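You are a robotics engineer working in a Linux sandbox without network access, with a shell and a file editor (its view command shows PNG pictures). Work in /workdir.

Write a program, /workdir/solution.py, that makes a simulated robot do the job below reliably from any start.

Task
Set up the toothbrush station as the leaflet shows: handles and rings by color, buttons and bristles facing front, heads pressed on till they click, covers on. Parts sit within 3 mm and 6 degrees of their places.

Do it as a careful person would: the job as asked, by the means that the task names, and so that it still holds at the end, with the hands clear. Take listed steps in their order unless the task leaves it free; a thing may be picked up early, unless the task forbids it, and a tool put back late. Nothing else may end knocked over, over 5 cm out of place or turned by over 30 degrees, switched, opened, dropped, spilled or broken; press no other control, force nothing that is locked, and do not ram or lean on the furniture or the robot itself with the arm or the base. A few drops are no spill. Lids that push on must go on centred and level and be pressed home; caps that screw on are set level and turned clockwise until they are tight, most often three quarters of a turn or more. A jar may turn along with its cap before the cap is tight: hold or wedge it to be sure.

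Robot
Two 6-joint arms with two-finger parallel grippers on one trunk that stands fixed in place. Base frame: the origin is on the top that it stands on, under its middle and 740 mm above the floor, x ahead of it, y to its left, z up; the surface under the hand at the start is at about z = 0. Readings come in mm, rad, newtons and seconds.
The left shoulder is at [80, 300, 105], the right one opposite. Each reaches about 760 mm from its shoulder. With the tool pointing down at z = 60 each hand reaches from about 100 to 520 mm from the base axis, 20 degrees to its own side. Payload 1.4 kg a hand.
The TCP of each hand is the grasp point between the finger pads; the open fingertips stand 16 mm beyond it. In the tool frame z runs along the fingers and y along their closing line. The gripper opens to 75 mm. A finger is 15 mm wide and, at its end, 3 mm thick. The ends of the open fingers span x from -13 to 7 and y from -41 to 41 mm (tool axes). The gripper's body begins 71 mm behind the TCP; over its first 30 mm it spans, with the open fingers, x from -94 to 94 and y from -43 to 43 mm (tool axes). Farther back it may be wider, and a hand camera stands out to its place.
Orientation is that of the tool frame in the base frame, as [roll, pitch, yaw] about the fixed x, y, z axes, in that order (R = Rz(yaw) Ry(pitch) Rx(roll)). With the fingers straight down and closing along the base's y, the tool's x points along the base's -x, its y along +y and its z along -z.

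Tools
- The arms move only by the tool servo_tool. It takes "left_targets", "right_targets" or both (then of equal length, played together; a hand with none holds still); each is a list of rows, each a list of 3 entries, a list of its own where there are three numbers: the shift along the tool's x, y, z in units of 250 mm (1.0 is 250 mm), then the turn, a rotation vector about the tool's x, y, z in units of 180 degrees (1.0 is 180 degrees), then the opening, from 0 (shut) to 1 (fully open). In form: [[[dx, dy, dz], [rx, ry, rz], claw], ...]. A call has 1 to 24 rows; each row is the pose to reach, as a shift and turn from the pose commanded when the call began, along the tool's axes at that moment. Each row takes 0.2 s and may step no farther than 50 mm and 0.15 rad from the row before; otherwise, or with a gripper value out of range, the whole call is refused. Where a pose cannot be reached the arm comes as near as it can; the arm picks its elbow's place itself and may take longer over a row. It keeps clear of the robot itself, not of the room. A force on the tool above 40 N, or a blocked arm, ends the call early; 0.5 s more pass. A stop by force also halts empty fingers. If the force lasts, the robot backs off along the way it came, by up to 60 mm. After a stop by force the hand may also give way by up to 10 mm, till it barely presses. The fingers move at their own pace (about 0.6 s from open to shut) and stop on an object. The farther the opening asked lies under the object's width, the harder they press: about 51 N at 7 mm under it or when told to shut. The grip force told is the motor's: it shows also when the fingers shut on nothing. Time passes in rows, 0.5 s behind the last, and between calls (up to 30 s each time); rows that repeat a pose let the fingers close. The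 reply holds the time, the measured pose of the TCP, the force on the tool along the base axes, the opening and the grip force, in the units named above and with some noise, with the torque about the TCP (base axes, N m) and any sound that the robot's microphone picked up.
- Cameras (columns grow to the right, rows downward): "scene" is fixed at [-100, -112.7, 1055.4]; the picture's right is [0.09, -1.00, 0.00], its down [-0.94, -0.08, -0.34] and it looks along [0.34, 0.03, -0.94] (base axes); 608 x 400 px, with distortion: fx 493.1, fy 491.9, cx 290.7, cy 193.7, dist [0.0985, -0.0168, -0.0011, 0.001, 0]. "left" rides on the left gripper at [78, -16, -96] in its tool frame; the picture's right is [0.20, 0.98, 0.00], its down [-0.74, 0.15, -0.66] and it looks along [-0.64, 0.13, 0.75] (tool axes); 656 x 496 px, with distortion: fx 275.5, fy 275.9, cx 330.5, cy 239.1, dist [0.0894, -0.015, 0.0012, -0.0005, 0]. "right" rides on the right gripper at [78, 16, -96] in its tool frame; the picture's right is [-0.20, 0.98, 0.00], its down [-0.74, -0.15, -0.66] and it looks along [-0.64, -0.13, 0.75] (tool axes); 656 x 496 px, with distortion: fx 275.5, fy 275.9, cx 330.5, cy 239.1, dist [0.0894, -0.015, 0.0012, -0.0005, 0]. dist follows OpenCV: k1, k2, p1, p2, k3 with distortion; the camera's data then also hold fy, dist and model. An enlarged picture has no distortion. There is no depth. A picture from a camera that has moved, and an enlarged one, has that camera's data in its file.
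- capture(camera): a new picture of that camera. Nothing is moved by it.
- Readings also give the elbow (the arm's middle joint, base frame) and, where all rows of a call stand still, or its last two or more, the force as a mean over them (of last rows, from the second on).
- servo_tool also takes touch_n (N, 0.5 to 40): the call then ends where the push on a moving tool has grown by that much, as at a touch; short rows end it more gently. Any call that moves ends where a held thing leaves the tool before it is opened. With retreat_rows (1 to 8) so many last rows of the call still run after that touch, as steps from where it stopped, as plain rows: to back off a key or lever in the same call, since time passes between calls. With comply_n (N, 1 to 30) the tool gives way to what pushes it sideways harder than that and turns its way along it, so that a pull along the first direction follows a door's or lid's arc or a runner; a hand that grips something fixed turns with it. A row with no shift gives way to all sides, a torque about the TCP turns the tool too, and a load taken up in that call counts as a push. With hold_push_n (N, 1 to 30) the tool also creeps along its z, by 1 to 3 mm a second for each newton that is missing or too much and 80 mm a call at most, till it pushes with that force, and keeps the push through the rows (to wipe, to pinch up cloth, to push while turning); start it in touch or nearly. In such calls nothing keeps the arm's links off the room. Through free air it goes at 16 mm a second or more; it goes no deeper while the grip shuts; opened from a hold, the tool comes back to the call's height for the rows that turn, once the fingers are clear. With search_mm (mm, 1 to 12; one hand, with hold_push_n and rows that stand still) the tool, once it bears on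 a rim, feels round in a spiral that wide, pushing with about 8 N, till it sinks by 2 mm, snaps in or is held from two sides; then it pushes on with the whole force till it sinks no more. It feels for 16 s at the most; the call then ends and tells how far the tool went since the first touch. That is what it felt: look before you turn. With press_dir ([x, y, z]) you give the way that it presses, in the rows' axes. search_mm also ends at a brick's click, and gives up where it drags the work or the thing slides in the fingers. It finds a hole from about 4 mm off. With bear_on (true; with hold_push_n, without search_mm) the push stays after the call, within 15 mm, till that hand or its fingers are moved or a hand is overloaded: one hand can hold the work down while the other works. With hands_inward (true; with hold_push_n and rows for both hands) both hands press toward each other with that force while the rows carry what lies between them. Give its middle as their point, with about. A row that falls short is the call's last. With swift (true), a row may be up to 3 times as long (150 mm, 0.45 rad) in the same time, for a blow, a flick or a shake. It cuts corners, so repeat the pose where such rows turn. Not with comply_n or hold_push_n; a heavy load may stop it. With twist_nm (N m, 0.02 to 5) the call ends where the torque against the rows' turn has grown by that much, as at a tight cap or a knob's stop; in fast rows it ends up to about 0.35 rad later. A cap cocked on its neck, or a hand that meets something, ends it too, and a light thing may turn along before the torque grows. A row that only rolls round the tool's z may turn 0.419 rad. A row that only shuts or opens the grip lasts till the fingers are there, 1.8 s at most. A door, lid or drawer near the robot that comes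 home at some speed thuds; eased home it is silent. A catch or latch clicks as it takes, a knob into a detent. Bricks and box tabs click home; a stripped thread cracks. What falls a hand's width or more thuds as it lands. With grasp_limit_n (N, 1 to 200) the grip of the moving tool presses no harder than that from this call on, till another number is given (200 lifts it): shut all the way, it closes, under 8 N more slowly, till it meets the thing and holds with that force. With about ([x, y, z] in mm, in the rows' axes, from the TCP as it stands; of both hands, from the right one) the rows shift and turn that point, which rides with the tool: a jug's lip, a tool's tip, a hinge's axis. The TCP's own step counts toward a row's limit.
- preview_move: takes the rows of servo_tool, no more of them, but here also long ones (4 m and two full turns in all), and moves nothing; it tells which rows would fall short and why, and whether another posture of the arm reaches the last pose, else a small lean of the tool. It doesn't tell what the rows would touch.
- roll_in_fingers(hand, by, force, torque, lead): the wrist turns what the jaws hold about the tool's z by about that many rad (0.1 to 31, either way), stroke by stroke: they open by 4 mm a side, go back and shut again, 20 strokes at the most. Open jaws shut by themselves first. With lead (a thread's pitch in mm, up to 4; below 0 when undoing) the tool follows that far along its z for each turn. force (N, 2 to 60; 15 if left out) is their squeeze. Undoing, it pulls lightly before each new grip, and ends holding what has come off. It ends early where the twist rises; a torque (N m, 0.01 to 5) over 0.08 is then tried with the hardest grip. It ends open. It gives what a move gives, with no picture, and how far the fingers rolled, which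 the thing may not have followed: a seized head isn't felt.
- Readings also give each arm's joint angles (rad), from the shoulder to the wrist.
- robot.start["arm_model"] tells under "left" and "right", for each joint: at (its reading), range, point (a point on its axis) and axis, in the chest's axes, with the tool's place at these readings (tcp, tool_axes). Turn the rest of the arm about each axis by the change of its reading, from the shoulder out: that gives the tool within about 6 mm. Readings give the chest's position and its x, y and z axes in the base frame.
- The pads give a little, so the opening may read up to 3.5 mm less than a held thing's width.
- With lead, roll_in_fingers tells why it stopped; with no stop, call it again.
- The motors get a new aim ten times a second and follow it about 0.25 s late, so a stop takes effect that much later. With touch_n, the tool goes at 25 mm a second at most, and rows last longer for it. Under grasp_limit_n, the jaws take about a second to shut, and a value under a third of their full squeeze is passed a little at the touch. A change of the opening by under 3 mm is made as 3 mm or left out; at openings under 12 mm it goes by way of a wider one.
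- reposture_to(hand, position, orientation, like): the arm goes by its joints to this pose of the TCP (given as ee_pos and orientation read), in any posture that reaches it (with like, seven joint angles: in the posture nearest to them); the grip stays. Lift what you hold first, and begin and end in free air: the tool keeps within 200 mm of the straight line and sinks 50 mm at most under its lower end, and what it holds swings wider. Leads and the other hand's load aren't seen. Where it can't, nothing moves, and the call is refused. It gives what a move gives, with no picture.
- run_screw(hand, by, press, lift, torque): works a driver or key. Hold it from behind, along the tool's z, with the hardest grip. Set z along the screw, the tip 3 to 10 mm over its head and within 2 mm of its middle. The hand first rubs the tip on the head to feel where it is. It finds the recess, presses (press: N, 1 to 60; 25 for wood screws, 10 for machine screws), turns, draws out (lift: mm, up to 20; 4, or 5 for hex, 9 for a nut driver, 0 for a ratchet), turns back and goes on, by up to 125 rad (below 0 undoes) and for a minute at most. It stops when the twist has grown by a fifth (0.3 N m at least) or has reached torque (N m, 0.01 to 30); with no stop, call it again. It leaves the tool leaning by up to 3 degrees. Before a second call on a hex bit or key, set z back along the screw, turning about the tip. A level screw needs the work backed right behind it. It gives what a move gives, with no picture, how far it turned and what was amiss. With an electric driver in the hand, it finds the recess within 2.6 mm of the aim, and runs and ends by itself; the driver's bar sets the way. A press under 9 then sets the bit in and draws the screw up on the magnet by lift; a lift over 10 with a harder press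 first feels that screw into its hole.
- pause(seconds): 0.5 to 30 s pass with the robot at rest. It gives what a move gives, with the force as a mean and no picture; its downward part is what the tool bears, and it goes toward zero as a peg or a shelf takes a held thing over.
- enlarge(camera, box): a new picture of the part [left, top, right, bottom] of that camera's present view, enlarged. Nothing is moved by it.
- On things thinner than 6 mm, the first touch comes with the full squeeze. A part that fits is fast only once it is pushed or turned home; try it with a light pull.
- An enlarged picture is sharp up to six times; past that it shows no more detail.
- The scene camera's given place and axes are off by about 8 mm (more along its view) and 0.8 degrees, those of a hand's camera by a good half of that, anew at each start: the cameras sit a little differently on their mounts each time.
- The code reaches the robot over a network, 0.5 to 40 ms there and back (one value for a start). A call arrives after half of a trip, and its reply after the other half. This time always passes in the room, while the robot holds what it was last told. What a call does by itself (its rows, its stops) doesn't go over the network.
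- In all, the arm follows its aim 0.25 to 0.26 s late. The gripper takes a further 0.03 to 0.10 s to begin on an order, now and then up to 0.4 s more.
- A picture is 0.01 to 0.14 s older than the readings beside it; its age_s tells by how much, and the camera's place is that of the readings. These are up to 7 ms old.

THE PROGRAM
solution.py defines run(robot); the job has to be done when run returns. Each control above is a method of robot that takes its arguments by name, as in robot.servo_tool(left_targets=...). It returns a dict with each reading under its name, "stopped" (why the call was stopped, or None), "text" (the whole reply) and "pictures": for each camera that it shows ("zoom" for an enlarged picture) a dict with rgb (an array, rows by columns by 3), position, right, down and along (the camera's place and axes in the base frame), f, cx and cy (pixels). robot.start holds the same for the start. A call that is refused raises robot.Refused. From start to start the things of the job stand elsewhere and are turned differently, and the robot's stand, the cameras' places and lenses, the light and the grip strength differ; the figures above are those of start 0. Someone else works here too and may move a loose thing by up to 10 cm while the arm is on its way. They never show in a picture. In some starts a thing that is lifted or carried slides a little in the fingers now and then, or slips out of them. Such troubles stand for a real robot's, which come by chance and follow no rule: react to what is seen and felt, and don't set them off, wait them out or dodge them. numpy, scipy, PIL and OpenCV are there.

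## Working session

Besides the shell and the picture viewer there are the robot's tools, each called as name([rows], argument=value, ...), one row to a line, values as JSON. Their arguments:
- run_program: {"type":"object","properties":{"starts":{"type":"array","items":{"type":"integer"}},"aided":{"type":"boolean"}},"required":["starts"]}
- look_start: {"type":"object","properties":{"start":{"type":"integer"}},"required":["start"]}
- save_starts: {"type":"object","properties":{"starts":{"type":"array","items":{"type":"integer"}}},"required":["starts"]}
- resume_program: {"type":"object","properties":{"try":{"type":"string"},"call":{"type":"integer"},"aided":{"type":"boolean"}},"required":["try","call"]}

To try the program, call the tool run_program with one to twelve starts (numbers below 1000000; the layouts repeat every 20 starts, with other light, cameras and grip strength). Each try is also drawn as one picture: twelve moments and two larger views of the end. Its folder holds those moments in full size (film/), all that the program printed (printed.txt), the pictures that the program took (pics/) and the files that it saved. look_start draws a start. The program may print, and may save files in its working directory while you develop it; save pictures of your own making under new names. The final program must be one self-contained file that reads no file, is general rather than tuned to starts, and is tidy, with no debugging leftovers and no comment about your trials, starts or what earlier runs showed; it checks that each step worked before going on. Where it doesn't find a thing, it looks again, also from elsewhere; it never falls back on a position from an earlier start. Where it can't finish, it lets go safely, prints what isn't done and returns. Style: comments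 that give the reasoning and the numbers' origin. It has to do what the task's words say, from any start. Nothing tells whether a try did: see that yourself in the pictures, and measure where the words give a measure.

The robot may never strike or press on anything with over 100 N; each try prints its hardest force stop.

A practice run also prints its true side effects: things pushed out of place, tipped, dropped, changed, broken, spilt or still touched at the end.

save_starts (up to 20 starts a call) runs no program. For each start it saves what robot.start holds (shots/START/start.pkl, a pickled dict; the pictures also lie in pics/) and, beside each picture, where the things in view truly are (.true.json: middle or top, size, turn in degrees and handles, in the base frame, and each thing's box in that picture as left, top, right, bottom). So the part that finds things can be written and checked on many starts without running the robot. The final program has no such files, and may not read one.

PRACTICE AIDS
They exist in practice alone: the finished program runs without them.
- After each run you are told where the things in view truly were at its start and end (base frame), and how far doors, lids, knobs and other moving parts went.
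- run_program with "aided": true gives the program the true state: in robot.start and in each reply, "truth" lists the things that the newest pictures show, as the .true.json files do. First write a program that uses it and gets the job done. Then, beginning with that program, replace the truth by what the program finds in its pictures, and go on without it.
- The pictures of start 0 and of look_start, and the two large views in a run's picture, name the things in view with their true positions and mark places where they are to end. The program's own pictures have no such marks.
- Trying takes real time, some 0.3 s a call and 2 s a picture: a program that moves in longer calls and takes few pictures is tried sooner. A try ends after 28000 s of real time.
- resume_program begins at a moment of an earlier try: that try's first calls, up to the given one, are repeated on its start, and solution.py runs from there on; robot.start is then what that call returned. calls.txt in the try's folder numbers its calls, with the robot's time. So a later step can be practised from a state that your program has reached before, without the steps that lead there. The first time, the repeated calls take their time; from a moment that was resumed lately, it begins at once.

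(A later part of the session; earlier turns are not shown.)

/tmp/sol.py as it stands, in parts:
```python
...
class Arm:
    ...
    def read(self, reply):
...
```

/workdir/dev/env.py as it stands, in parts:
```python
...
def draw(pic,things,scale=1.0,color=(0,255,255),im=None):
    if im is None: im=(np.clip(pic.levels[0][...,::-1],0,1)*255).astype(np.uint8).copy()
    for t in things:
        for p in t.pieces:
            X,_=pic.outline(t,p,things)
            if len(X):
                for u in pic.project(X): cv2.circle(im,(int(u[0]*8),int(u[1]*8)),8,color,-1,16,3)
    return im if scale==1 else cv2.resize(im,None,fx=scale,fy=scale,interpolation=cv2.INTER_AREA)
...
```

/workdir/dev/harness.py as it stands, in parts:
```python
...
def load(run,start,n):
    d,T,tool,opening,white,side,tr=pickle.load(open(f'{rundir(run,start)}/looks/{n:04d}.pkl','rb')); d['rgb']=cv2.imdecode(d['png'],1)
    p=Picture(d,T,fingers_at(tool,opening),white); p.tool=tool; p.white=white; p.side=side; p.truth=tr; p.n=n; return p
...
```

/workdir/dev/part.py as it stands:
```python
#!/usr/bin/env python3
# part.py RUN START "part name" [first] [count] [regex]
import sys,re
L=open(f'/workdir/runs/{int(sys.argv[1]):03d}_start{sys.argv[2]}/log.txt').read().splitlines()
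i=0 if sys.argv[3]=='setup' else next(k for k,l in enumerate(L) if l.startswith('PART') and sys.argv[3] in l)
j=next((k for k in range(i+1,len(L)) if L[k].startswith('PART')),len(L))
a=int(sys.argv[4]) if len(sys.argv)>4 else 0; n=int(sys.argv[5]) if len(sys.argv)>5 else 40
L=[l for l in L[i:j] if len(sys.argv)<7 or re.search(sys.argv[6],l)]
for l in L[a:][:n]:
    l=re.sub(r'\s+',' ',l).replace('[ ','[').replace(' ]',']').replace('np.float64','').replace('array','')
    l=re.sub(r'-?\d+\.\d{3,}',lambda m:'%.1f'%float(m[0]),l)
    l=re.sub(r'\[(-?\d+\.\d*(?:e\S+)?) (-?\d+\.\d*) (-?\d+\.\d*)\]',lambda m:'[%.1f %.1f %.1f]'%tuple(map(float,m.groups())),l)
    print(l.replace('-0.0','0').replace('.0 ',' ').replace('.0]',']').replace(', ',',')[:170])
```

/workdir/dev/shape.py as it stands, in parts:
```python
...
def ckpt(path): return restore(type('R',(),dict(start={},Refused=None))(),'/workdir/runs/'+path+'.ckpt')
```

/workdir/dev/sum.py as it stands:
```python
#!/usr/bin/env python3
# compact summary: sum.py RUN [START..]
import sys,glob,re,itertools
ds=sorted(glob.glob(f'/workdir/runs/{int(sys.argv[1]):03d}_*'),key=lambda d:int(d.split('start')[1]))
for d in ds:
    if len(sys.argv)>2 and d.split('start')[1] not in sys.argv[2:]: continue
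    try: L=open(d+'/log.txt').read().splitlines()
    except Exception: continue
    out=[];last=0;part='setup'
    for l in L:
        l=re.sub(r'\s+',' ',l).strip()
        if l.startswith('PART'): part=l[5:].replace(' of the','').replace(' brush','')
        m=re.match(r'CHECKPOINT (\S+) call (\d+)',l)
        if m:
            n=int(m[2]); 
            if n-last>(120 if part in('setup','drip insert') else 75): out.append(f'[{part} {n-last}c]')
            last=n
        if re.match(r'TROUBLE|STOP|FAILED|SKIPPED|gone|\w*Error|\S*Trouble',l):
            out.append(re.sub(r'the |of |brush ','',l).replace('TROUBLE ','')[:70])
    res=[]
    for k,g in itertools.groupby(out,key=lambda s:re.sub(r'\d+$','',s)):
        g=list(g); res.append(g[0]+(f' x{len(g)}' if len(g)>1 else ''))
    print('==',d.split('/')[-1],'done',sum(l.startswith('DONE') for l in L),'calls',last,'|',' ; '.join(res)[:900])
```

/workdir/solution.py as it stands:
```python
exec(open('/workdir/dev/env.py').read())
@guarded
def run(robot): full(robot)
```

run_program(starts=[0,9,14,15,16,17,18,19,2,5,6,11], aided=true)

```text
start 0: the program ran to its end; ended at 1500 s after 1187 calls; force stops 0; side effects: none; picture: runs/032_start0/film.png
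truly, at the start (base frame, mm): toothbrush station middle [306.0, -97.0, 18.0], turned -84.0 degrees; drip insert middle [236.0, -435.0, 12.0], turned -101.0 degrees; rinsing tumbler middle [318.0, -518.0, 40.0], turned -101.0 degrees; travel toothpaste middle [345.0, -385.0, 47.0], turned -101.0 degrees; floss pot middle [332.0, -450.0, 21.0], turned -101.0 degrees; blue brush handle middle [403.0, 160.0, 74.0], turned -90.0 degrees; blue name ring middle [282.0, 220.0, 9.0], turned -90.0 degrees; bristle cover middle [222.0, 265.0, 19.0], turned 28.0 degrees; pink brush handle middle [403.0, 280.0, 74.0], turned -90.0 degrees; pink name ring middle [282.0, 100.0, 9.0], turned -90.0 degrees; bristle cover middle [225.0, 220.0, 19.0], turned -90.0 degrees; green brush handle middle [403.0, 100.0, 74.0], turned -90.0 degrees; green name ring middle [282.0, 280.0, 9.0], turned -90.0 degrees; bristle cover middle [225.0, 160.0, 19.0], turned -90.0 degrees; orange brush handle middle [403.0, 220.0, 74.0], turned -90.0 degrees; orange name ring middle [282.0, 160.0, 9.0], turned -90.0 degrees
truly, at the end (base frame, mm): toothbrush station middle [204.0, -15.0, 18.0], turned -179.0 degrees; drip insert middle [205.0, 14.0, 20.0], turned -179.0 degrees; rinsing tumbler middle [259.0, 14.0, 52.0], turned -63.0 degrees; travel toothpaste middle [198.0, 14.0, 59.0], turned 2.0 degrees; floss pot middle [144.0, 13.0, 33.0], turned -93.0 degrees; blue brush handle middle [300.0, -52.0, 82.0], turned 178.0 degrees; blue name ring middle [300.0, -52.0, 129.0], turned 160.0 degrees; bristle cover middle [107.0, -50.0, 188.0], turned 0.0 degrees; pink brush handle middle [236.0, -52.0, 82.0], turned 180.0 degrees; pink name ring middle [236.0, -52.0, 129.0], turned -124.0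 degrees; bristle cover middle [173.0, -50.0, 188.0], turned -179.0 degrees; green brush handle middle [173.0, -53.0, 82.0], turned -179.0 degrees; green name ring middle [173.0, -54.0, 129.0], turned -164.0 degrees; bristle cover middle [300.0, -49.0, 188.0], turned -179.0 degrees; orange brush handle middle [108.0, -54.0, 82.0], turned 180.0 degrees; orange name ring middle [108.0, -54.0, 129.0], turned -148.0 degrees
The station is set up.

start 9: the program ran to its end; ended at 1916 s after 1671 calls; force stops 0; side effects: none; picture: runs/032_start9/film.png
truly, at the start (base frame, mm): toothbrush station middle [246.0, -135.0, 18.0], turned -83.0 degrees; drip insert middle [232.0, -427.0, 12.0], turned -89.0 degrees; rinsing tumbler middle [330.0, -492.0, 40.0], turned -89.0 degrees; travel toothpaste middle [329.0, -356.0, 47.0], turned -89.0 degrees; floss pot middle [230.0, -563.0, 17.0], turned -31.0 degrees; blue brush handle middle [403.0, 160.0, 74.0], turned -90.0 degrees; blue name ring middle [282.0, 220.0, 9.0], turned -90.0 degrees; bristle cover middle [225.0, 280.0, 19.0], turned -90.0 degrees; pink brush handle middle [403.0, 280.0, 74.0], turned -90.0 degrees; pink name ring middle [282.0, 100.0, 9.0], turned -90.0 degrees; bristle cover middle [225.0, 220.0, 19.0], turned -90.0 degrees; green brush handle middle [403.0, 100.0, 74.0], turned -90.0 degrees; green name ring middle [282.0, 280.0, 9.0], turned -90.0 degrees; bristle cover middle [227.0, 174.0, 19.0], turned 0.0 degrees; orange brush handle middle [403.0, 220.0, 74.0], turned -90.0 degrees; orange name ring middle [282.0, 160.0, 9.0], turned -90.0 degrees
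truly, at the end (base frame, mm): toothbrush station middle [263.0, -51.0, 18.0], turned -178.0 degrees; drip insert middle [262.0, -23.0, 20.0], turned -178.0 degrees; rinsing tumbler middle [316.0, -20.0, 52.0], turned -52.0 degrees; travel toothpaste middle [255.0, -24.0, 59.0], turned 7.0 degrees; floss pot middle [201.0, -26.0, 33.0], turned 44.0 degrees; blue brush handle middle [361.0, -86.0, 82.0], turned 180.0 degrees; blue name ring middle [360.0, -85.0, 129.0], turned 174.0 degrees; bristle cover middle [167.0, -90.0, 188.0], turned 180.0 degrees; pink brush handle middle [296.0, -88.0, 82.0], turned 180.0 degrees; pink name ring middle [297.0, -88.0, 129.0], turned -95.0 degrees; bristle cover middle [231.0, -87.0, 188.0], turned -178.0 degrees; green brush handle middle [232.0, -91.0, 82.0], turned -179.0 degrees; green name ring middle [233.0, -90.0, 129.0], turned -149.0 degrees; bristle cover middle [296.0, -85.0, 188.0], turned 5.0 degrees; orange brush handle middle [169.0, -93.0, 82.0], turned -179.0 degrees; orange name ring middle [168.0, -93.0, 129.0], turned 176.0 degrees
The station is set up.

start 14: the program ran to its end; ended at 1382 s after 1112 calls; force stops 0; side effects: none; picture: runs/032_start14/film.png
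truly, at the start (base frame, mm): toothbrush station middle [312.0, -68.0, 18.0], turned 9.0 degrees; drip insert middle [239.0, -430.0, 12.0], turned -89.0 degrees; rinsing tumbler middle [337.0, -494.0, 40.0], turned -89.0 degrees; travel toothpaste middle [334.0, -358.0, 47.0], turned -89.0 degrees; floss pot middle [336.0, -424.0, 21.0], turned -89.0 degrees; blue brush handle middle [403.0, 160.0, 74.0], turned -90.0 degrees; blue name ring middle [282.0, 220.0, 9.0], turned -90.0 degrees; bristle cover middle [225.0, 280.0, 19.0], turned -90.0 degrees; pink brush handle middle [403.0, 280.0, 74.0], turned -90.0 degrees; pink name ring middle [282.0, 100.0, 9.0], turned -90.0 degrees; bristle cover middle [225.0, 220.0, 19.0], turned -90.0 degrees; green brush handle middle [403.0, 100.0, 74.0], turned -90.0 degrees; green name ring middle [282.0, 280.0, 9.0], turned -90.0 degrees; bristle cover middle [225.0, 160.0, 19.0], turned -90.0 degrees; orange brush handle middle [403.0, 220.0, 74.0], turned -90.0 degrees; orange name ring middle [270.0, 180.0, 9.0], turned -62.0 degrees
truly, at the end (base frame, mm): toothbrush station middle [226.0, -24.0, 18.0], turned -178.0 degrees; drip insert middle [224.0, 5.0, 20.0], turned -178.0 degrees; rinsing tumbler middle [278.0, 8.0, 52.0], turned -57.0 degrees; travel toothpaste middle [217.0, 5.0, 59.0], turned 3.0 degrees; floss pot middle [163.0, 3.0, 33.0], turned -66.0 degrees; blue brush handle middle [323.0, -59.0, 82.0], turned -179.0 degrees; blue name ring middle [324.0, -59.0, 129.0], turned -143.0 degrees; bristle cover middle [129.0, -61.0, 188.0], turned -179.0 degrees; pink brush handle middle [259.0, -61.0, 82.0], turned -178.0 degrees; pink name ring middle [258.0, -61.0, 129.0], turned -128.0 degrees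; bristle cover middle [193.0, -60.0, 188.0], turned -177.0 degrees; green brush handle middle [195.0, -63.0, 82.0], turned -179.0 degrees; green name ring middle [195.0, -64.0, 129.0], turned 165.0 degrees; bristle cover middle [322.0, -55.0, 188.0], turned -179.0 degrees; orange brush handle middle [130.0, -65.0, 82.0], turned -178.0 degrees; orange name ring middle [130.0, -66.0, 129.0], turned -79.0 degrees
The station is set up.

start 15: the program ran to its end; ended at 1523 s after 1321 calls; force stops 0; side effects: none; picture: runs/032_start15/film.png
truly, at the start (base frame, mm): toothbrush station middle [259.0, -123.0, 18.0], turned -71.0 degrees; drip insert middle [235.0, -485.0, 12.0], turned -72.0 degrees; rinsing tumbler middle [334.0, -517.0, 40.0], turned 25.0 degrees; travel toothpaste middle [306.0, -388.0, 47.0], turned -72.0 degrees; floss pot middle [326.0, -450.0, 21.0], turned -72.0 degrees; blue brush handle middle [403.0, 160.0, 74.0], turned -90.0 degrees; blue name ring middle [282.0, 220.0, 9.0], turned -90.0 degrees; bristle cover middle [221.0, 260.0, 19.0], turned -1.0 degrees; pink brush handle middle [403.0, 280.0, 74.0], turned -90.0 degrees; pink name ring middle [282.0, 100.0, 9.0], turned -90.0 degrees; bristle cover middle [225.0, 220.0, 19.0], turned -90.0 degrees; green brush handle middle [403.0, 100.0, 74.0], turned -90.0 degrees; green name ring middle [282.0, 280.0, 9.0], turned -90.0 degrees; bristle cover middle [234.0, 165.0, 19.0], turned 44.0 degrees; orange brush handle middle [403.0, 220.0, 74.0], turned -90.0 degrees; orange name ring middle [282.0, 160.0, 9.0], turned -90.0 degrees
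truly, at the end (base frame, mm): toothbrush station middle [293.0, -25.0, 18.0], turned -177.0 degrees; drip insert middle [291.0, 5.0, 20.0], turned -177.0 degrees; rinsing tumbler middle [345.0, 9.0, 52.0], turned 62.0 degrees; travel toothpaste middle [284.0, 5.0, 59.0], turned 5.0 degrees; floss pot middle [230.0, 2.0, 33.0], turned -17.0 degrees; blue brush handle middle [391.0, -58.0, 82.0], turned -178.0 degrees; blue name ring middle [392.0, -58.0, 129.0], turned 175.0 degrees; bristle cover middle [326.0, -58.0, 188.0], turned -177.0 degrees; pink brush handle middle [326.0, -61.0, 82.0], turned -177.0 degrees; pink name ring middle [326.0, -60.0, 129.0], turned -127.0 degrees; bristle cover middle [261.0, -60.0, 188.0], turned -177.0 degrees; green brush handle middle [263.0, -65.0, 82.0], turned -178.0 degrees; green name ring middle [263.0, -65.0, 129.0], turned -164.0 degrees; bristle cover middle [198.0, -64.0, 188.0], turned 3.0 degrees; orange brush handle middle [199.0, -68.0, 82.0], turned -177.0 degrees; orange name ring middle [198.0, -68.0, 129.0], turned 167.0 degrees
The station is set up.

start 16: the program ran to its end; ended at 1476 s after 1179 calls; force stops 0; side effects: none; picture: runs/032_start16/film.png
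truly, at the start (base frame, mm): toothbrush station middle [284.0, -131.0, 18.0], turned -104.0 degrees; drip insert middle [240.0, -430.0, 12.0], turned -90.0 degrees; rinsing tumbler middle [337.0, -496.0, 40.0], turned -90.0 degrees; travel toothpaste middle [337.0, -360.0, 47.0], turned -90.0 degrees; floss pot middle [337.0, -426.0, 21.0], turned -90.0 degrees; blue brush handle middle [403.0, 160.0, 74.0], turned -90.0 degrees; blue name ring middle [282.0, 220.0, 9.0], turned -90.0 degrees; bristle cover middle [225.0, 280.0, 19.0], turned -90.0 degrees; pink brush handle middle [403.0, 280.0, 74.0], turned -90.0 degrees; pink name ring middle [282.0, 100.0, 9.0], turned -90.0 degrees; bristle cover middle [225.0, 220.0, 19.0], turned -90.0 degrees; green brush handle middle [403.0, 100.0, 74.0], turned -90.0 degrees; green name ring middle [269.0, 260.0, 9.0], turned 145.0 degrees; bristle cover middle [225.0, 160.0, 19.0], turned -90.0 degrees; orange brush handle middle [403.0, 220.0, 74.0], turned -90.0 degrees; orange name ring middle [277.0, 142.0, 9.0], turned -99.0 degrees
truly, at the end (base frame, mm): toothbrush station middle [217.0, -18.0, 18.0], turned 180.0 degrees; drip insert middle [216.0, 10.0, 20.0], turned -180.0 degrees; rinsing tumbler middle [271.0, 9.0, 52.0], turned -50.0 degrees; travel toothpaste middle [209.0, 11.0, 59.0], turned 179.0 degrees; floss pot middle [155.0, 9.0, 33.0], turned -67.0 degrees; blue brush handle middle [313.0, -57.0, 82.0], turned 178.0 degrees; blue name ring middle [313.0, -57.0, 129.0], turned -145.0 degrees; bristle cover middle [121.0, -52.0, 188.0], turned 178.0 degrees; pink brush handle middle [248.0, -56.0, 82.0], turned 179.0 degrees; pink name ring middle [248.0, -56.0, 129.0], turned -136.0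 degrees; bristle cover middle [183.0, -52.0, 188.0], turned -180.0 degrees; green brush handle middle [184.0, -56.0, 82.0], turned -180.0 degrees; green name ring middle [183.0, -56.0, 129.0], turned 59.0 degrees; bristle cover middle [314.0, -54.0, 188.0], turned 180.0 degrees; orange brush handle middle [121.0, -56.0, 82.0], turned -179.0 degrees; orange name ring middle [120.0, -56.0, 129.0], turned 170.0 degrees
The station is set up.

start 17: the program ran to its end; ended at 1630 s after 1302 calls; force stops 0; side effects: none; picture: runs/032_start17/film.png
truly, at the start (base frame, mm): toothbrush station middle [247.0, -115.0, 18.0], turned -83.0 degrees; drip insert middle [190.0, -430.0, 12.0], turned -90.0 degrees; rinsing tumbler middle [234.0, -569.0, 36.0], turned 62.0 degrees; travel toothpaste middle [287.0, -360.0, 47.0], turned -90.0 degrees; floss pot middle [287.0, -426.0, 21.0], turned -90.0 degrees; blue brush handle middle [353.0, 160.0, 74.0], turned -90.0 degrees; blue name ring middle [232.0, 220.0, 9.0], turned -90.0 degrees; bristle cover middle [191.0, 261.0, 19.0], turned 84.0 degrees; pink brush handle middle [353.0, 280.0, 74.0], turned -90.0 degrees; pink name ring middle [232.0, 100.0, 9.0], turned -90.0 degrees; bristle cover middle [175.0, 220.0, 19.0], turned -90.0 degrees; green brush handle middle [353.0, 100.0, 74.0], turned -90.0 degrees; green name ring middle [232.0, 280.0, 9.0], turned -90.0 degrees; bristle cover middle [175.0, 160.0, 19.0], turned -90.0 degrees; orange brush handle middle [353.0, 220.0, 74.0], turned -90.0 degrees; orange name ring middle [232.0, 160.0, 9.0], turned -90.0 degrees
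truly, at the end (base frame, mm): toothbrush station middle [222.0, -17.0, 18.0], turned -180.0 degrees; drip insert middle [222.0, 11.0, 20.0], turned -180.0 degrees; rinsing tumbler middle [277.0, 12.0, 52.0], turned 115.0 degrees; travel toothpaste middle [215.0, 10.0, 59.0], turned 180.0 degrees; floss pot middle [161.0, 12.0, 33.0], turned 13.0 degrees; blue brush handle middle [318.0, -55.0, 82.0], turned 179.0 degrees; pink brush handle middle [253.0, -55.0, 82.0], turned -180.0 degrees; pink name ring middle [253.0, -55.0, 129.0], turned -112.0 degrees; bristle cover middle [189.0, -51.0, 188.0], turned -179.0 degrees; green brush handle middle [190.0, -55.0, 82.0], turned 179.0 degrees; green name ring middle [190.0, -55.0, 129.0], turned 127.0 degrees; bristle cover middle [317.0, -51.0, 188.0], turned 179.0 degrees; orange brush handle middle [126.0, -55.0, 82.0], turned 180.0 degrees; bristle cover middle [252.0, -51.0, 188.0], turned 179.0 degrees; sonic brush head middle [253.0, -53.0, 166.0], turned 179.0 degrees; sonic brush head middle [190.0, -53.0, 166.0], turned -179.0 degrees
The station is set up.

start 18: the program ran to its end; ended at 1411 s after 1142 calls; force stops 0; side effects: none; picture: runs/032_start18/film.png
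truly, at the start (base frame, mm): toothbrush station middle [307.0, -129.0, 18.0], turned -107.0 degrees; drip insert middle [233.0, -434.0, 12.0], turned -93.0 degrees; rinsing tumbler middle [327.0, -505.0, 40.0], turned -93.0 degrees; travel toothpaste middle [334.0, -369.0, 47.0], turned -93.0 degrees; floss pot middle [330.0, -435.0, 21.0], turned -93.0 degrees; blue brush handle middle [403.0, 169.0, 74.0], turned -90.0 degrees; blue name ring middle [282.0, 229.0, 9.0], turned -90.0 degrees; bristle cover middle [225.0, 289.0, 19.0], turned -90.0 degrees; pink brush handle middle [403.0, 289.0, 74.0], turned -90.0 degrees; pink name ring middle [282.0, 109.0, 9.0], turned -90.0 degrees; bristle cover middle [225.0, 229.0, 19.0], turned -90.0 degrees; green brush handle middle [403.0, 109.0, 74.0], turned -90.0 degrees; green name ring middle [282.0, 289.0, 9.0], turned -90.0 degrees; bristle cover middle [225.0, 169.0, 19.0], turned -90.0 degrees; orange brush handle middle [403.0, 229.0, 74.0], turned -90.0 degrees; orange name ring middle [271.0, 167.0, 9.0], turned 174.0 degrees
truly, at the end (base frame, mm): toothbrush station middle [220.0, -8.0, 18.0], turned 178.0 degrees; drip insert middle [221.0, 22.0, 20.0], turned 178.0 degrees; rinsing tumbler middle [275.0, 20.0, 52.0], turned -47.0 degrees; travel toothpaste middle [215.0, 23.0, 59.0], turned -178.0 degrees; floss pot middle [161.0, 25.0, 33.0], turned -78.0 degrees; blue brush handle middle [314.0, -49.0, 82.0], turned 180.0 degrees; blue name ring middle [314.0, -50.0, 129.0], turned 163.0 degrees; bristle cover middle [124.0, -40.0, 188.0], turned 178.0 degrees; pink brush handle middle [250.0, -47.0, 82.0], turned 176.0 degrees; pink name ring middle [250.0, -47.0, 129.0], turned -146.0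 degrees; bristle cover middle [187.0, -42.0, 188.0], turned 178.0 degrees; green brush handle middle [185.0, -45.0, 82.0], turned 180.0 degrees; green name ring middle [185.0, -45.0, 129.0], turned 158.0 degrees; bristle cover middle [314.0, -45.0, 188.0], turned 179.0 degrees; orange brush handle middle [123.0, -43.0, 82.0], turned 178.0 degrees; orange name ring middle [122.0, -42.0, 129.0], turned 177.0 degrees
The station is set up.

start 19: the program ran to its end; ended at 1458 s after 1217 calls; force stops 0; side effects: none; picture: runs/032_start19/film.png
truly, at the start (base frame, mm): toothbrush station middle [276.0, -127.0, 18.0], turned -69.0 degrees; drip insert middle [233.0, -433.0, 12.0], turned -82.0 degrees; rinsing tumbler middle [338.0, -485.0, 40.0], turned -82.0 degrees; travel toothpaste middle [320.0, -350.0, 47.0], turned -82.0 degrees; floss pot middle [329.0, -416.0, 21.0], turned -82.0 degrees; blue brush handle middle [403.0, 160.0, 74.0], turned -90.0 degrees; blue name ring middle [282.0, 220.0, 9.0], turned -90.0 degrees; bristle cover middle [225.0, 280.0, 19.0], turned -90.0 degrees; pink brush handle middle [403.0, 280.0, 74.0], turned -90.0 degrees; pink name ring middle [282.0, 100.0, 9.0], turned -90.0 degrees; bristle cover middle [236.0, 230.0, 19.0], turned -1.0 degrees; green brush handle middle [403.0, 100.0, 74.0], turned -90.0 degrees; green name ring middle [282.0, 280.0, 9.0], turned -90.0 degrees; bristle cover middle [220.0, 146.0, 19.0], turned 139.0 degrees; orange brush handle middle [403.0, 220.0, 74.0], turned -90.0 degrees; orange name ring middle [263.0, 143.0, 9.0], turned -34.0 degrees
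truly, at the end (base frame, mm): toothbrush station middle [223.0, -25.0, 18.0], turned -179.0 degrees; drip insert middle [223.0, 5.0, 21.0], turned -179.0 degrees; rinsing tumbler middle [277.0, 7.0, 53.0], turned -39.0 degrees; travel toothpaste middle [216.0, 5.0, 60.0], turned -177.0 degrees; floss pot middle [162.0, 3.0, 34.0], turned -67.0 degrees; blue brush handle middle [319.0, -60.0, 82.0], turned -176.0 degrees; blue name ring middle [319.0, -60.0, 129.0], turned 171.0 degrees; bristle cover middle [127.0, -61.0, 188.0], turned -179.0 degrees; pink brush handle middle [256.0, -62.0, 82.0], turned -179.0 degrees; pink name ring middle [255.0, -62.0, 129.0], turned -133.0 degrees; bristle cover middle [191.0, -59.0, 188.0], turned 0.0 degrees; green brush handle middle [192.0, -63.0, 82.0], turned -180.0 degrees; green name ring middle [192.0, -64.0, 129.0], turned 166.0 degrees; bristle cover middle [256.0, -59.0, 188.0], turned -179.0 degrees; orange brush handle middle [127.0, -65.0, 82.0], turned 180.0 degrees; orange name ring middle [127.0, -66.0, 129.0], turned -88.0 degrees
The station is set up.

start 2: the program ran to its end; ended at 244 s after 140 calls; force stops 0; side effects: none; picture: runs/032_start2/film.png
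truly, at the start (base frame, mm): toothbrush station middle [303.0, -217.0, 18.0], turned -91.0 degrees; drip insert middle [236.0, -555.0, 12.0], turned -82.0 degrees; rinsing tumbler middle [341.0, -608.0, 40.0], turned -82.0 degrees; travel toothpaste middle [323.0, -473.0, 47.0], turned -82.0 degrees; floss pot middle [332.0, -538.0, 21.0], turned -82.0 degrees; blue brush handle middle [401.0, 65.0, 74.0], turned -88.0 degrees; blue name ring middle [279.0, 122.0, 9.0], turned -88.0 degrees; bristle cover middle [220.0, 180.0, 19.0], turned -88.0 degrees; pink brush handle middle [398.0, 185.0, 74.0], turned -88.0 degrees; pink name ring middle [282.0, 2.0, 9.0], turned -88.0 degrees; bristle cover middle [206.0, 128.0, 19.0], turned 37.0 degrees; green brush handle middle [403.0, 5.0, 74.0], turned -88.0 degrees; green name ring middle [266.0, 164.0, 9.0], turned 104.0 degrees; bristle cover middle [223.0, 80.0, 19.0], turned -124.0 degrees; orange brush handle middle [400.0, 125.0, 74.0], turned -88.0 degrees; orange name ring middle [280.0, 62.0, 9.0], turned -88.0 degrees
truly, at the end (base frame, mm): toothbrush station middle [213.0, -114.0, 18.0], turned 179.0 degrees; drip insert middle [236.0, -555.0, 12.0], turned -82.0 degrees; rinsing tumbler middle [341.0, -608.0, 40.0], turned -82.0 degrees; travel toothpaste middle [323.0, -473.0, 47.0], turned -82.0 degrees; floss pot middle [332.0, -538.0, 21.0], turned -82.0 degrees; blue brush handle middle [401.0, 65.0, 74.0], turned -88.0 degrees; blue name ring middle [279.0, 122.0, 9.0], turned -88.0 degrees; bristle cover middle [220.0, 180.0, 19.0], turned -88.0 degrees; pink brush handle middle [398.0, 185.0, 74.0], turned -88.0 degrees; pink name ring middle [282.0, 2.0, 9.0], turned -88.0 degrees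; bristle cover middle [206.0, 128.0, 19.0], turned 37.0 degrees; green brush handle middle [403.0, 5.0, 74.0], turned -88.0 degrees; green name ring middle [266.0, 164.0, 9.0], turned 104.0 degrees; bristle cover middle [223.0, 80.0, 19.0], turned -124.0 degrees; orange brush handle middle [400.0, 125.0, 74.0], turned -88.0 degrees; orange name ring middle [280.0, 62.0, 9.0], turned -88.0 degrees
Stopped: the station can't be turned toward the tray.
Not done: blue handle, pink handle, green handle, orange handle, blue ring, pink ring, green ring, orange ring, head of the blue brush, head of the pink brush, head of the green brush, head of the orange brush, cover of the blue brush, cover of the pink brush, cover of the green brush, cover of the orange brush, drip insert, tumbler, toothpaste, floss.

start 5: the program ran to its end; ended at 1538 s after 1279 calls; force stops 0; side effects: none; picture: runs/032_start5/film.png
truly, at the start (base frame, mm): toothbrush station middle [306.0, -85.0, 18.0], turned 103.0 degrees; drip insert middle [239.0, -412.0, 12.0], turned -105.0 degrees; rinsing tumbler middle [294.0, -491.0, 40.0], turned 62.0 degrees; travel toothpaste middle [351.0, -370.0, 47.0], turned -105.0 degrees; floss pot middle [334.0, -434.0, 21.0], turned -105.0 degrees; blue brush handle middle [403.0, 210.0, 74.0], turned -90.0 degrees; blue name ring middle [282.0, 270.0, 9.0], turned -90.0 degrees; bristle cover middle [225.0, 330.0, 19.0], turned -90.0 degrees; pink brush handle middle [403.0, 330.0, 74.0], turned -90.0 degrees; pink name ring middle [290.0, 159.0, 9.0], turned -128.0 degrees; bristle cover middle [225.0, 270.0, 19.0], turned -90.0 degrees; green brush handle middle [403.0, 150.0, 74.0], turned -90.0 degrees; green name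 ring middle [282.0, 330.0, 9.0], turned -90.0 degrees; bristle cover middle [225.0, 210.0, 19.0], turned -90.0 degrees; orange brush handle middle [403.0, 270.0, 74.0], turned -90.0 degrees; orange name ring middle [282.0, 210.0, 9.0], turned -90.0 degrees
truly, at the end (base frame, mm): toothbrush station middle [215.0, 29.0, 18.0], turned 178.0 degrees; drip insert middle [216.0, 57.0, 20.0], turned 178.0 degrees; rinsing tumbler middle [272.0, 56.0, 52.0], turned 91.0 degrees; travel toothpaste middle [210.0, 58.0, 59.0], turned 177.0 degrees; floss pot middle [156.0, 60.0, 33.0], turned -81.0 degrees; blue brush handle middle [310.0, -12.0, 82.0], turned 179.0 degrees; blue name ring middle [310.0, -12.0, 129.0], turned 162.0 degrees; bristle cover middle [119.0, -3.0, 188.0], turned 178.0 degrees; pink brush handle middle [245.0, -9.0, 82.0], turned 177.0 degrees; pink name ring middle [245.0, -9.0, 129.0], turned 174.0 degrees; bristle cover middle [183.0, -4.0, 188.0], turned 178.0 degrees; green brush handle middle [182.0, -7.0, 82.0], turned 176.0 degrees; green name ring middle [182.0, -8.0, 129.0], turned 158.0 degrees; bristle cover middle [309.0, -8.0, 188.0], turned 178.0 degrees; orange brush handle middle [118.0, -5.0, 82.0], turned 179.0 degrees; orange name ring middle [117.0, -6.0, 129.0], turned 161.0 degrees
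The station is set up.

start 6: the program ran to its end; ended at 1678 s after 1456 calls; force stops 0; side effects: none; picture: runs/032_start6/film.png
truly, at the start (base frame, mm): toothbrush station middle [277.0, -86.0, 18.0], turned -78.0 degrees; drip insert middle [236.0, -399.0, 12.0], turned -93.0 degrees; rinsing tumbler middle [330.0, -469.0, 40.0], turned -93.0 degrees; travel toothpaste middle [336.0, -333.0, 47.0], turned -93.0 degrees; floss pot middle [333.0, -399.0, 21.0], turned -93.0 degrees; blue brush handle middle [403.0, 210.0, 74.0], turned -90.0 degrees; blue name ring middle [282.0, 270.0, 9.0], turned -90.0 degrees; bristle cover middle [225.0, 330.0, 19.0], turned -90.0 degrees; pink brush handle middle [403.0, 330.0, 74.0], turned -90.0 degrees; pink name ring middle [282.0, 150.0, 9.0], turned -90.0 degrees; bristle cover middle [225.0, 270.0, 19.0], turned -90.0 degrees; green brush handle middle [403.0, 150.0, 74.0], turned -90.0 degrees; green name ring middle [270.0, 340.0, 9.0], turned 147.0 degrees; bristle cover middle [211.0, 195.0, 19.0], turned -116.0 degrees; orange brush handle middle [403.0, 270.0, 74.0], turned -90.0 degrees; orange name ring middle [282.0, 210.0, 9.0], turned -90.0 degrees
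truly, at the end (base frame, mm): toothbrush station middle [221.0, 30.0, 18.0], turned 177.0 degrees; drip insert middle [221.0, 60.0, 20.0], turned 177.0 degrees; rinsing tumbler middle [275.0, 56.0, 52.0], turned -60.0 degrees; travel toothpaste middle [215.0, 59.0, 59.0], turned 180.0 degrees; floss pot middle [161.0, 62.0, 33.0], turned -111.0 degrees; blue brush handle middle [315.0, -12.0, 82.0], turned 177.0 degrees; blue name ring middle [315.0, -11.0, 129.0], turned -152.0 degrees; bristle cover middle [251.0, -6.0, 188.0], turned 177.0 degrees; pink brush handle middle [251.0, -9.0, 82.0], turned 176.0 degrees; pink name ring middle [250.0, -8.0, 129.0], turned -139.0 degrees; bristle cover middle [187.0, -2.0, 188.0], turned 178.0 degrees; green brush handle middle [187.0, -6.0, 82.0], turned 175.0 degrees; green name ring middle [187.0, -6.0, 129.0], turned -34.0 degrees; bristle cover middle [123.0, 1.0, 188.0], turned 176.0 degrees; orange brush handle middle [123.0, -3.0, 82.0], turned 175.0 degrees; orange name ring middle [122.0, -4.0, 129.0], turned -166.0 degrees
The station is set up.

start 11: the program ran to its end; ended at 659 s after 448 calls; force stops 0; side effects: none; picture: runs/032_start11/film.png
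truly, at the start (base frame, mm): toothbrush station middle [213.0, -154.0, 18.0], turned -90.0 degrees; drip insert middle [189.0, -454.0, 12.0], turned -87.0 degrees; rinsing tumbler middle [265.0, -531.0, 40.0], turned 21.0 degrees; travel toothpaste middle [281.0, -378.0, 47.0], turned -87.0 degrees; floss pot middle [285.0, -444.0, 21.0], turned -87.0 degrees; blue brush handle middle [353.0, 160.0, 74.0], turned -90.0 degrees; blue name ring middle [231.0, 236.0, 9.0], turned -3.0 degrees; bristle cover middle [175.0, 280.0, 19.0], turned -90.0 degrees; pink brush handle middle [353.0, 280.0, 74.0], turned -90.0 degrees; pink name ring middle [232.0, 100.0, 9.0], turned -90.0 degrees; bristle cover middle [175.0, 220.0, 19.0], turned -90.0 degrees; green brush handle middle [353.0, 100.0, 74.0], turned -90.0 degrees; green name ring middle [234.0, 294.0, 9.0], turned -134.0 degrees; bristle cover middle [175.0, 160.0, 19.0], turned -90.0 degrees; orange brush handle middle [353.0, 220.0, 74.0], turned -90.0 degrees; orange name ring middle [220.0, 172.0, 9.0], turned 105.0 degrees
truly, at the end (base frame, mm): toothbrush station middle [226.0, -20.0, 18.0], turned -180.0 degrees; drip insert middle [189.0, -454.0, 12.0], turned -87.0 degrees; rinsing tumbler middle [265.0, -531.0, 40.0], turned 21.0 degrees; travel toothpaste middle [281.0, -378.0, 47.0], turned -87.0 degrees; floss pot middle [285.0, -444.0, 21.0], turned -87.0 degrees; bristle cover middle [176.0, 280.0, 19.0], turned -90.0 degrees; bristle cover middle [176.0, 220.0, 19.0], turned -90.0 degrees; green brush handle middle [193.0, -58.0, 82.0], turned -180.0 degrees; green name ring middle [235.0, 294.0, 9.0], turned -134.0 degrees; bristle cover middle [176.0, 160.0, 19.0], turned -90.0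 degrees; orange brush handle middle [130.0, -58.0, 82.0], turned 180.0 degrees; orange name ring middle [130.0, -59.0, 129.0], turned 95.0 degrees; bristle cover middle [191.0, 110.0, 19.0], turned -66.0 degrees; sonic brush head middle [290.0, 280.0, 37.0], turned -90.0 degrees; sonic brush head middle [290.0, 220.0, 37.0], turned -90.0 degrees; sonic brush head middle [290.0, 160.0, 37.0], turned -90.0 degrees
Stopped: the green ring can't be reached from this side.
Not done: green ring, head of the blue brush, head of the pink brush, head of the green brush, head of the orange brush, cover of the blue brush, cover of the pink brush, cover of the green brush, cover of the orange brush, drip insert, tumbler, toothpaste, floss.
```

```bash
cd /workdir; python3 dev/build.py bak/solution_032.py; python3 dev/sum.py 32 | cut -c1-600; grep -E "^station|^gripped" runs/032_start2/log.txt | cut -c1-150; python3 dev/part.py 32 11 "green ring" 0 16 | cut -c1-170
```

```text
2360 lines; too long: [1138]
unused in view {'height'}
unused globals []
== 032_start0 done 20 calls 1186 | gone ['head blue brush'] 354 ; tumbler doesn't go onto its place 946 ; [tumbler 177c]
== 032_start2 done 0 calls 0 | 
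== 032_start5 done 20 calls 1278 | [cover blue 92c] ; [drip insert 146c] ; [toothpaste 96c]
== 032_start6 done 20 calls 1455 | [pink ring 131c] ; [green ring 272c] ; [cover pink 78c]
== 032_start9 done 20 calls 1670 | [blue ring 121c] ; [green ring 173c] ; STOP call 676 left stopped in row 4 (left hand): arm was blocked; comm ; cover green can't be reached from this side 929 ; [drip insert 224c] ; [floss 234c]
== 032_start11 done 7 calls 447 | gone ['head green brush'] 355 ; green ring isn't where it was 359 ; green ring can't be gripped where it stands 364 x3 ; FAILED green ring green ring can't be gripped where it stands ; green ring can't be gripped where it stands 420 x4 ; FAILED green ring green ring can't be gripped where it stands ; green ring can't be gripped where it stands 434 x3 ; green ring can't be reached from this side 447 ; FAILED green ring green ring can't be reached from this side
== 032_start14 done 20 calls 1111 | tumbler isn't where it was 880 ; [tumbler 84c] ; [toothpaste 95c]
== 032_start15 done 20 calls 1320 | [blue ring 151c] ; [cover blue 82c] ; [cover green 94c] ; [tumbler 84c]
== 032_start16 done 20 calls 1178 | [setup 125c] ; gone ['head pink brush'] 282 ; gone ['head blue brush'] 336 ; [floss 91c]
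== 032_start17 done 20 calls 1301 | tumbler isn't where it was 891 x2 ; [tumbler 93c] ; toothpaste doesn't go onto its place 1064 ; [toothpaste 184c] ; [floss 129c]
== 032_start18 done 20 calls 1141 | gone ['head pink brush'] 309 ; gone ['head pink brush', 'head orange brush'] 401 ; [cover orange 78c] ; [floss 79c]
== 032_start19 done 20 calls 1216 | gone ['head blue brush'] 293 ; [head blue 99c] ; [floss 77c]
station [ 299.4  -215.93    0.  ] -91.57127446284849 goal [ 203.34 -111.59    0.  ]
gripped 64.2 [ 297.71 -216.17   -0.38] [ 299.4  -215.93    0.  ] 33
station [ 300.78 -217.45    0.  ] -91.62417126598157 goal [ 203.34 -111.59    0.  ]
gripped 64.1 [ 298.59 -216.31    0.23] [ 300.78 -217.45    0.  ] 33
station [ 301.06 -216.31    0.  ] -91.51213728275887 goal [ 203.34 -111.59    0.  ]
gripped 64.2 [ 299.14 -216.52    0.02] [ 301.06 -216.31    0.  ] 33
station [ 301.91 -217.07    0.  ] -91.61284060553919 goal [ 203.34 -111.59    0.  ]
gripped 56.2 [ 299.38 -216.61    0.42] [ 301.91 -217.07    0.  ] 33
station [ 214.18 -110.48    0.  ] 178.18345374277607 goal [ 203.34 -111.59    0.  ]
gripped 55.9 [ 211.74 -111.1    -0.34] [ 214.18 -110.48    0.  ] 2
station [ 214.72 -110.92    0.  ] 177.8459381336301 goal [ 203.34 -111.59    0.  ]
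gripped 55.9 [ 210.9  -110.36   -0.19] [ 214.72 -110.92    0.  ] 2
station [ 212.42 -110.37    0.  ] 178.72590724444612 goal [ 203.34 -111.59    0.  ]
gripped 55.9 [ 209.42 -111.13   -0.36] [ 212.42 -110.37    0.  ] 2
PART green ring
 plan 2.67 ((90.0),(30.0)) ((-92.5),(30.0))
 round 0 of 5 [13.5 -9.3 6.6] [-0.9 0.1 0.8] [13.5 -9.3 6.6] 0 355
 gone ['head of the green brush'] 355
 scan head of the green brush [219.57 197.65] 0.21 (([219.93,195.42,4.]),54) 356
 scan head of the green brush [220.91 227.12] 0.22 (([213.23,231.19,-0.86]),70) 357
 scan head of the green brush [291.84 274.3] 0.76 (([294.07,271.23,2.09]),-92) 358
 examine green ring [252 300 6.9] -4.1 0 moved [-10.6 11.6 2.1] [0 -0.1 0.2] 0.18 True 359
 TROUBLE the green ring isn't where it was 359
 round 0 of 6 [-1.5 -3.1 4.4] [-0.5 -0.2 0.4] [-1.5 -3.1 4.4] 0 363
 scan green ring [238.63 290.42] 0.94 (([241.1 ,290.23,3.23]),-85) 364
 TROUBLE the green ring can't be gripped where it stands 364
 round 0 of 7 [6.7 2.3 -9.2] [0.4 0 -0.8] [6.7 2.3 -9.2] 0 366
 scan green ring [237.1 288.23] 0.97 (([241.18,289.21,1.91]),-84) 367
 TROUBLE the green ring can't be gripped where it stands 367
 round 0 of 7 [5.4 3 -8] [0.5 -0.1 -0.8] [5.4 3 -8] 0 369
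```

```bash
cd /workdir; cat > dev/ow.py <<'EOF'
# ow.py RUN START ckpt n.. : all known things of a checkpoint drawn on looks -> v/a.png
exec(open('/workdir/dev/env.py').read())
import plot
run,start,c=sys.argv[1:4]; b=ckpt(f'{int(run):03d}_start{start}/{c}')
ims=[]
for n in sys.argv[4:]:
    p=load(run,start,int(n)); ims.append(cv2.resize(draw(p,b.things),(656,496)))
cv2.imwrite('/workdir/v/a.png',np.hstack(ims))
EOF
grep -n "def ckpt" dev/*.py; python3 dev/ow.py 32 11 p5 355 363; grep -E "^  round" runs/032_start11/log.txt | cut -c1-110 | sed 's/  */ /g' | head -42
```

```text
dev/shape.py:46:def ckpt(path): return restore(type('R',(),dict(start={},Refused=None))(),'/workdir/runs/'+path+'.ckpt')
 round 0 of 0 [0. 0. 0.] [0. 0. 0.] [0. 0. 0.] 0 21
 round 0 of 0 [0. 0. 0.] [0. 0. 0.] [0. 0. 0.] 0 63
 round 1 of 1 [-1.31 1.05 1.95] [ 0.11 -0.18 -0.02] [-1.31 1.05 1.95] 0.1 68
 round 3 of 3 [ 0.88 0.2 -1.64] [ 0.3 0.02 -0.02] [ 0.88 0.2 -1.64] 0.6 70
 round 0 of 0 [0. 0. 0.] [0. 0. 0.] [0. 0. 0.] 0 81
 round 2 of 3 [2.14 8.21 0.76] [ 0.14 -0.02 0.16] [2.14 8.21 0.76] 0.3 87
 round 4 of 4 [-2.32 -0.44 1.27] [-0.78 -0.35 0.04] [-2.32 -0.44 1.27] 0.3 108
 round 1 of 3 [-0.35 0.61 -1.47] [0.03 0.18 0.37] [ 2.37 -1.79 -0.05] 0 121
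 round 1 of 1 [-3.26 -4.01 1.81] [ 0.02 -0.16 0.09] [0. 0. 0.] 0 125
 round 2 of 2 [ 5.39 -3.97 2.98] [-0.47 -0.11 0.07] [ 5.39 -3.97 2.98] 1.0 148
 round 2 of 6 [ 0.19 -0.56 0.31] [-0.04 -0.2 0.54] [ 1.32 -0.05 -0.02] 0 159
 round 2 of 2 [-3.23 -0.79 0.5 ] [ 0.24 0.03 -0. ] [0. 0. 0.] 0 162
 round 2 of 2 [-0.16 -3.23 1.68] [-0.49 -0.48 -0.05] [-0.16 -3.23 1.68] 1.3 184
 round 3 of 5 [-0.05 -1.08 -0.42] [ 0.16 -0.46 0.88] [ 2.34 -2.65 -0.06] 0 197
 round 3 of 3 [-2.61 2.2 -0.26] [ 0.29 0.28 -0.11] [0. 0. 0.] 0 200
 round 1 of 1 [ 8.52 -7.08 2.65] [-0.36 0.05 0.04] [ 8.52 -7.08 2.65] 0.9 220
 round 4 of 5 [-1.73 -6.78 -3.46] [-0.3 -0.2 0.38] [ 0.52 -0.12 0.03] 0 230
 round 4 of 4 [-3.83 5.86 -1.25] [ 0.41 0.64 -0.55] [0. 0. 0.] 0 234
 round 0 of 8 [-6.2 -3.24 2.47] [0.1 0.17 0.23] [-6.2 -3.24 2.47] 0 260
 round 4 of 5 [-0.83 1.83 -1.88] [0.07 0.56 0.22] [ 1.33 -0.94 -0.01] 0 272
 round 3 of 3 [-4.27 -5.16 0.45] [ 0.33 0.6 -0.33] [-4.27 -5.16 0.45] 0 275
 round 9 of 9 [6.4 3.54 0.71] [-0.01 0.1 -0.02] [-0.57 -2.25 0.07] 1.3 311
 round 7 of 7 [-0.08 0.55 -1.7 ] [-0.06 0.1 0.41] [0.17 0.23 0.02] 0.9 323
 round 6 of 6 [-3.07 -1.82 0.12] [ 0.39 0.51 -0.31] [0. 0. 0.] 0 326
 round 0 of 5 [13.47 -9.3 6.56] [-0.92 0.12 0.75] [13.47 -9.3 6.56] 0 355
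 round 0 of 6 [-1.46 -3.13 4.36] [-0.49 -0.19 0.41] [-1.46 -3.13 4.36] 0 363
 round 0 of 7 [ 6.7 2.32 -9.2 ] [ 0.41 -0.03 -0.79] [ 6.7 2.32 -9.2 ] 0 366
 round 0 of 7 [ 5.39 2.99 -7.96] [ 0.45 -0.05 -0.76] [ 5.39 2.99 -7.96] 0 369
 round 7 of 7 [8.58 2.55 1.5 ] [-0.13 0.12 -0.42] [-1.71 -0.55 0. ] 1.1 373
 round 6 of 6 [-1.13 -5.48 -3.89] [-1.13 -0.45 0.5 ] [0. 0. 0.] 0 386
 round 6 of 6 [-3.23 5.69 -0.53] [ 0.07 0.55 -0.59] [0. 0. 0.] 0 389
 round 0 of 6 [5.31 1.18 5.45] [ 0.22 -0.11 -0.31] [5.31 1.18 5.45] 0 419
 round 0 of 6 [ 5.75 -0.7 0.78] [ 0.18 0.02 -0.43] [ 5.75 -0.7 0.78] 0 424
 round 0 of 6 [2.88 1.1 6.55] [ 0.02 -0.14 -0.34] [2.88 1.1 6.55] 0 427
 round 0 of 6 [ 4.92 0.86 -1.89] [-0.14 0.02 0.13] [ 4.92 0.86 -1.89] 0 430
 round 0 of 6 [ 6.97 -0.15 -1.88] [-0.05 0.08 -0.05] [ 6.97 -0.15 -1.88] 0 433
 round 0 of 6 [ 6.39 -0.36 -0.97] [-0.23 0.02 -0.11] [ 6.39 -0.36 -0.97] 0 436
 round 0 of 6 [ 4.11 -0.1 5.71] [-0.13 -0.14 -0.29] [ 4.11 -0.1 5.71] 0 439
 round 1 of 6 [3.58 0.26 7.74] [-0.29 -0.02 -0.31] [3.58 0.26 7.74] 3.8 442
 round 0 of 5 [ 6.69 -11.95 9.21] [ 0.33 -0.23 0.49] [ 6.69 -11.95 9.21] 0 446
```

```bash
cd /workdir; sed -i "s#^import plot#exec(open('/workdir/dev/shape.py').read().split('def ckpt')[0] if 0 else 'def ckpt(path): return restore(type(\"R\",(),dict(start={},Refused=None))(),\"/workdir/runs/\"+path+\".ckpt\")')#" dev/ow.py; grep -n "ckpt\|shape" dev/env.py; python3 dev/ow.py 32 11 p5 355 363 && ls -la v/a.png
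```

```text
43:exec(open('/workdir/dev/shape.py').read())
-rw-r--r-- 1 agent agent 880661 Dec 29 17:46 v/a.png
```

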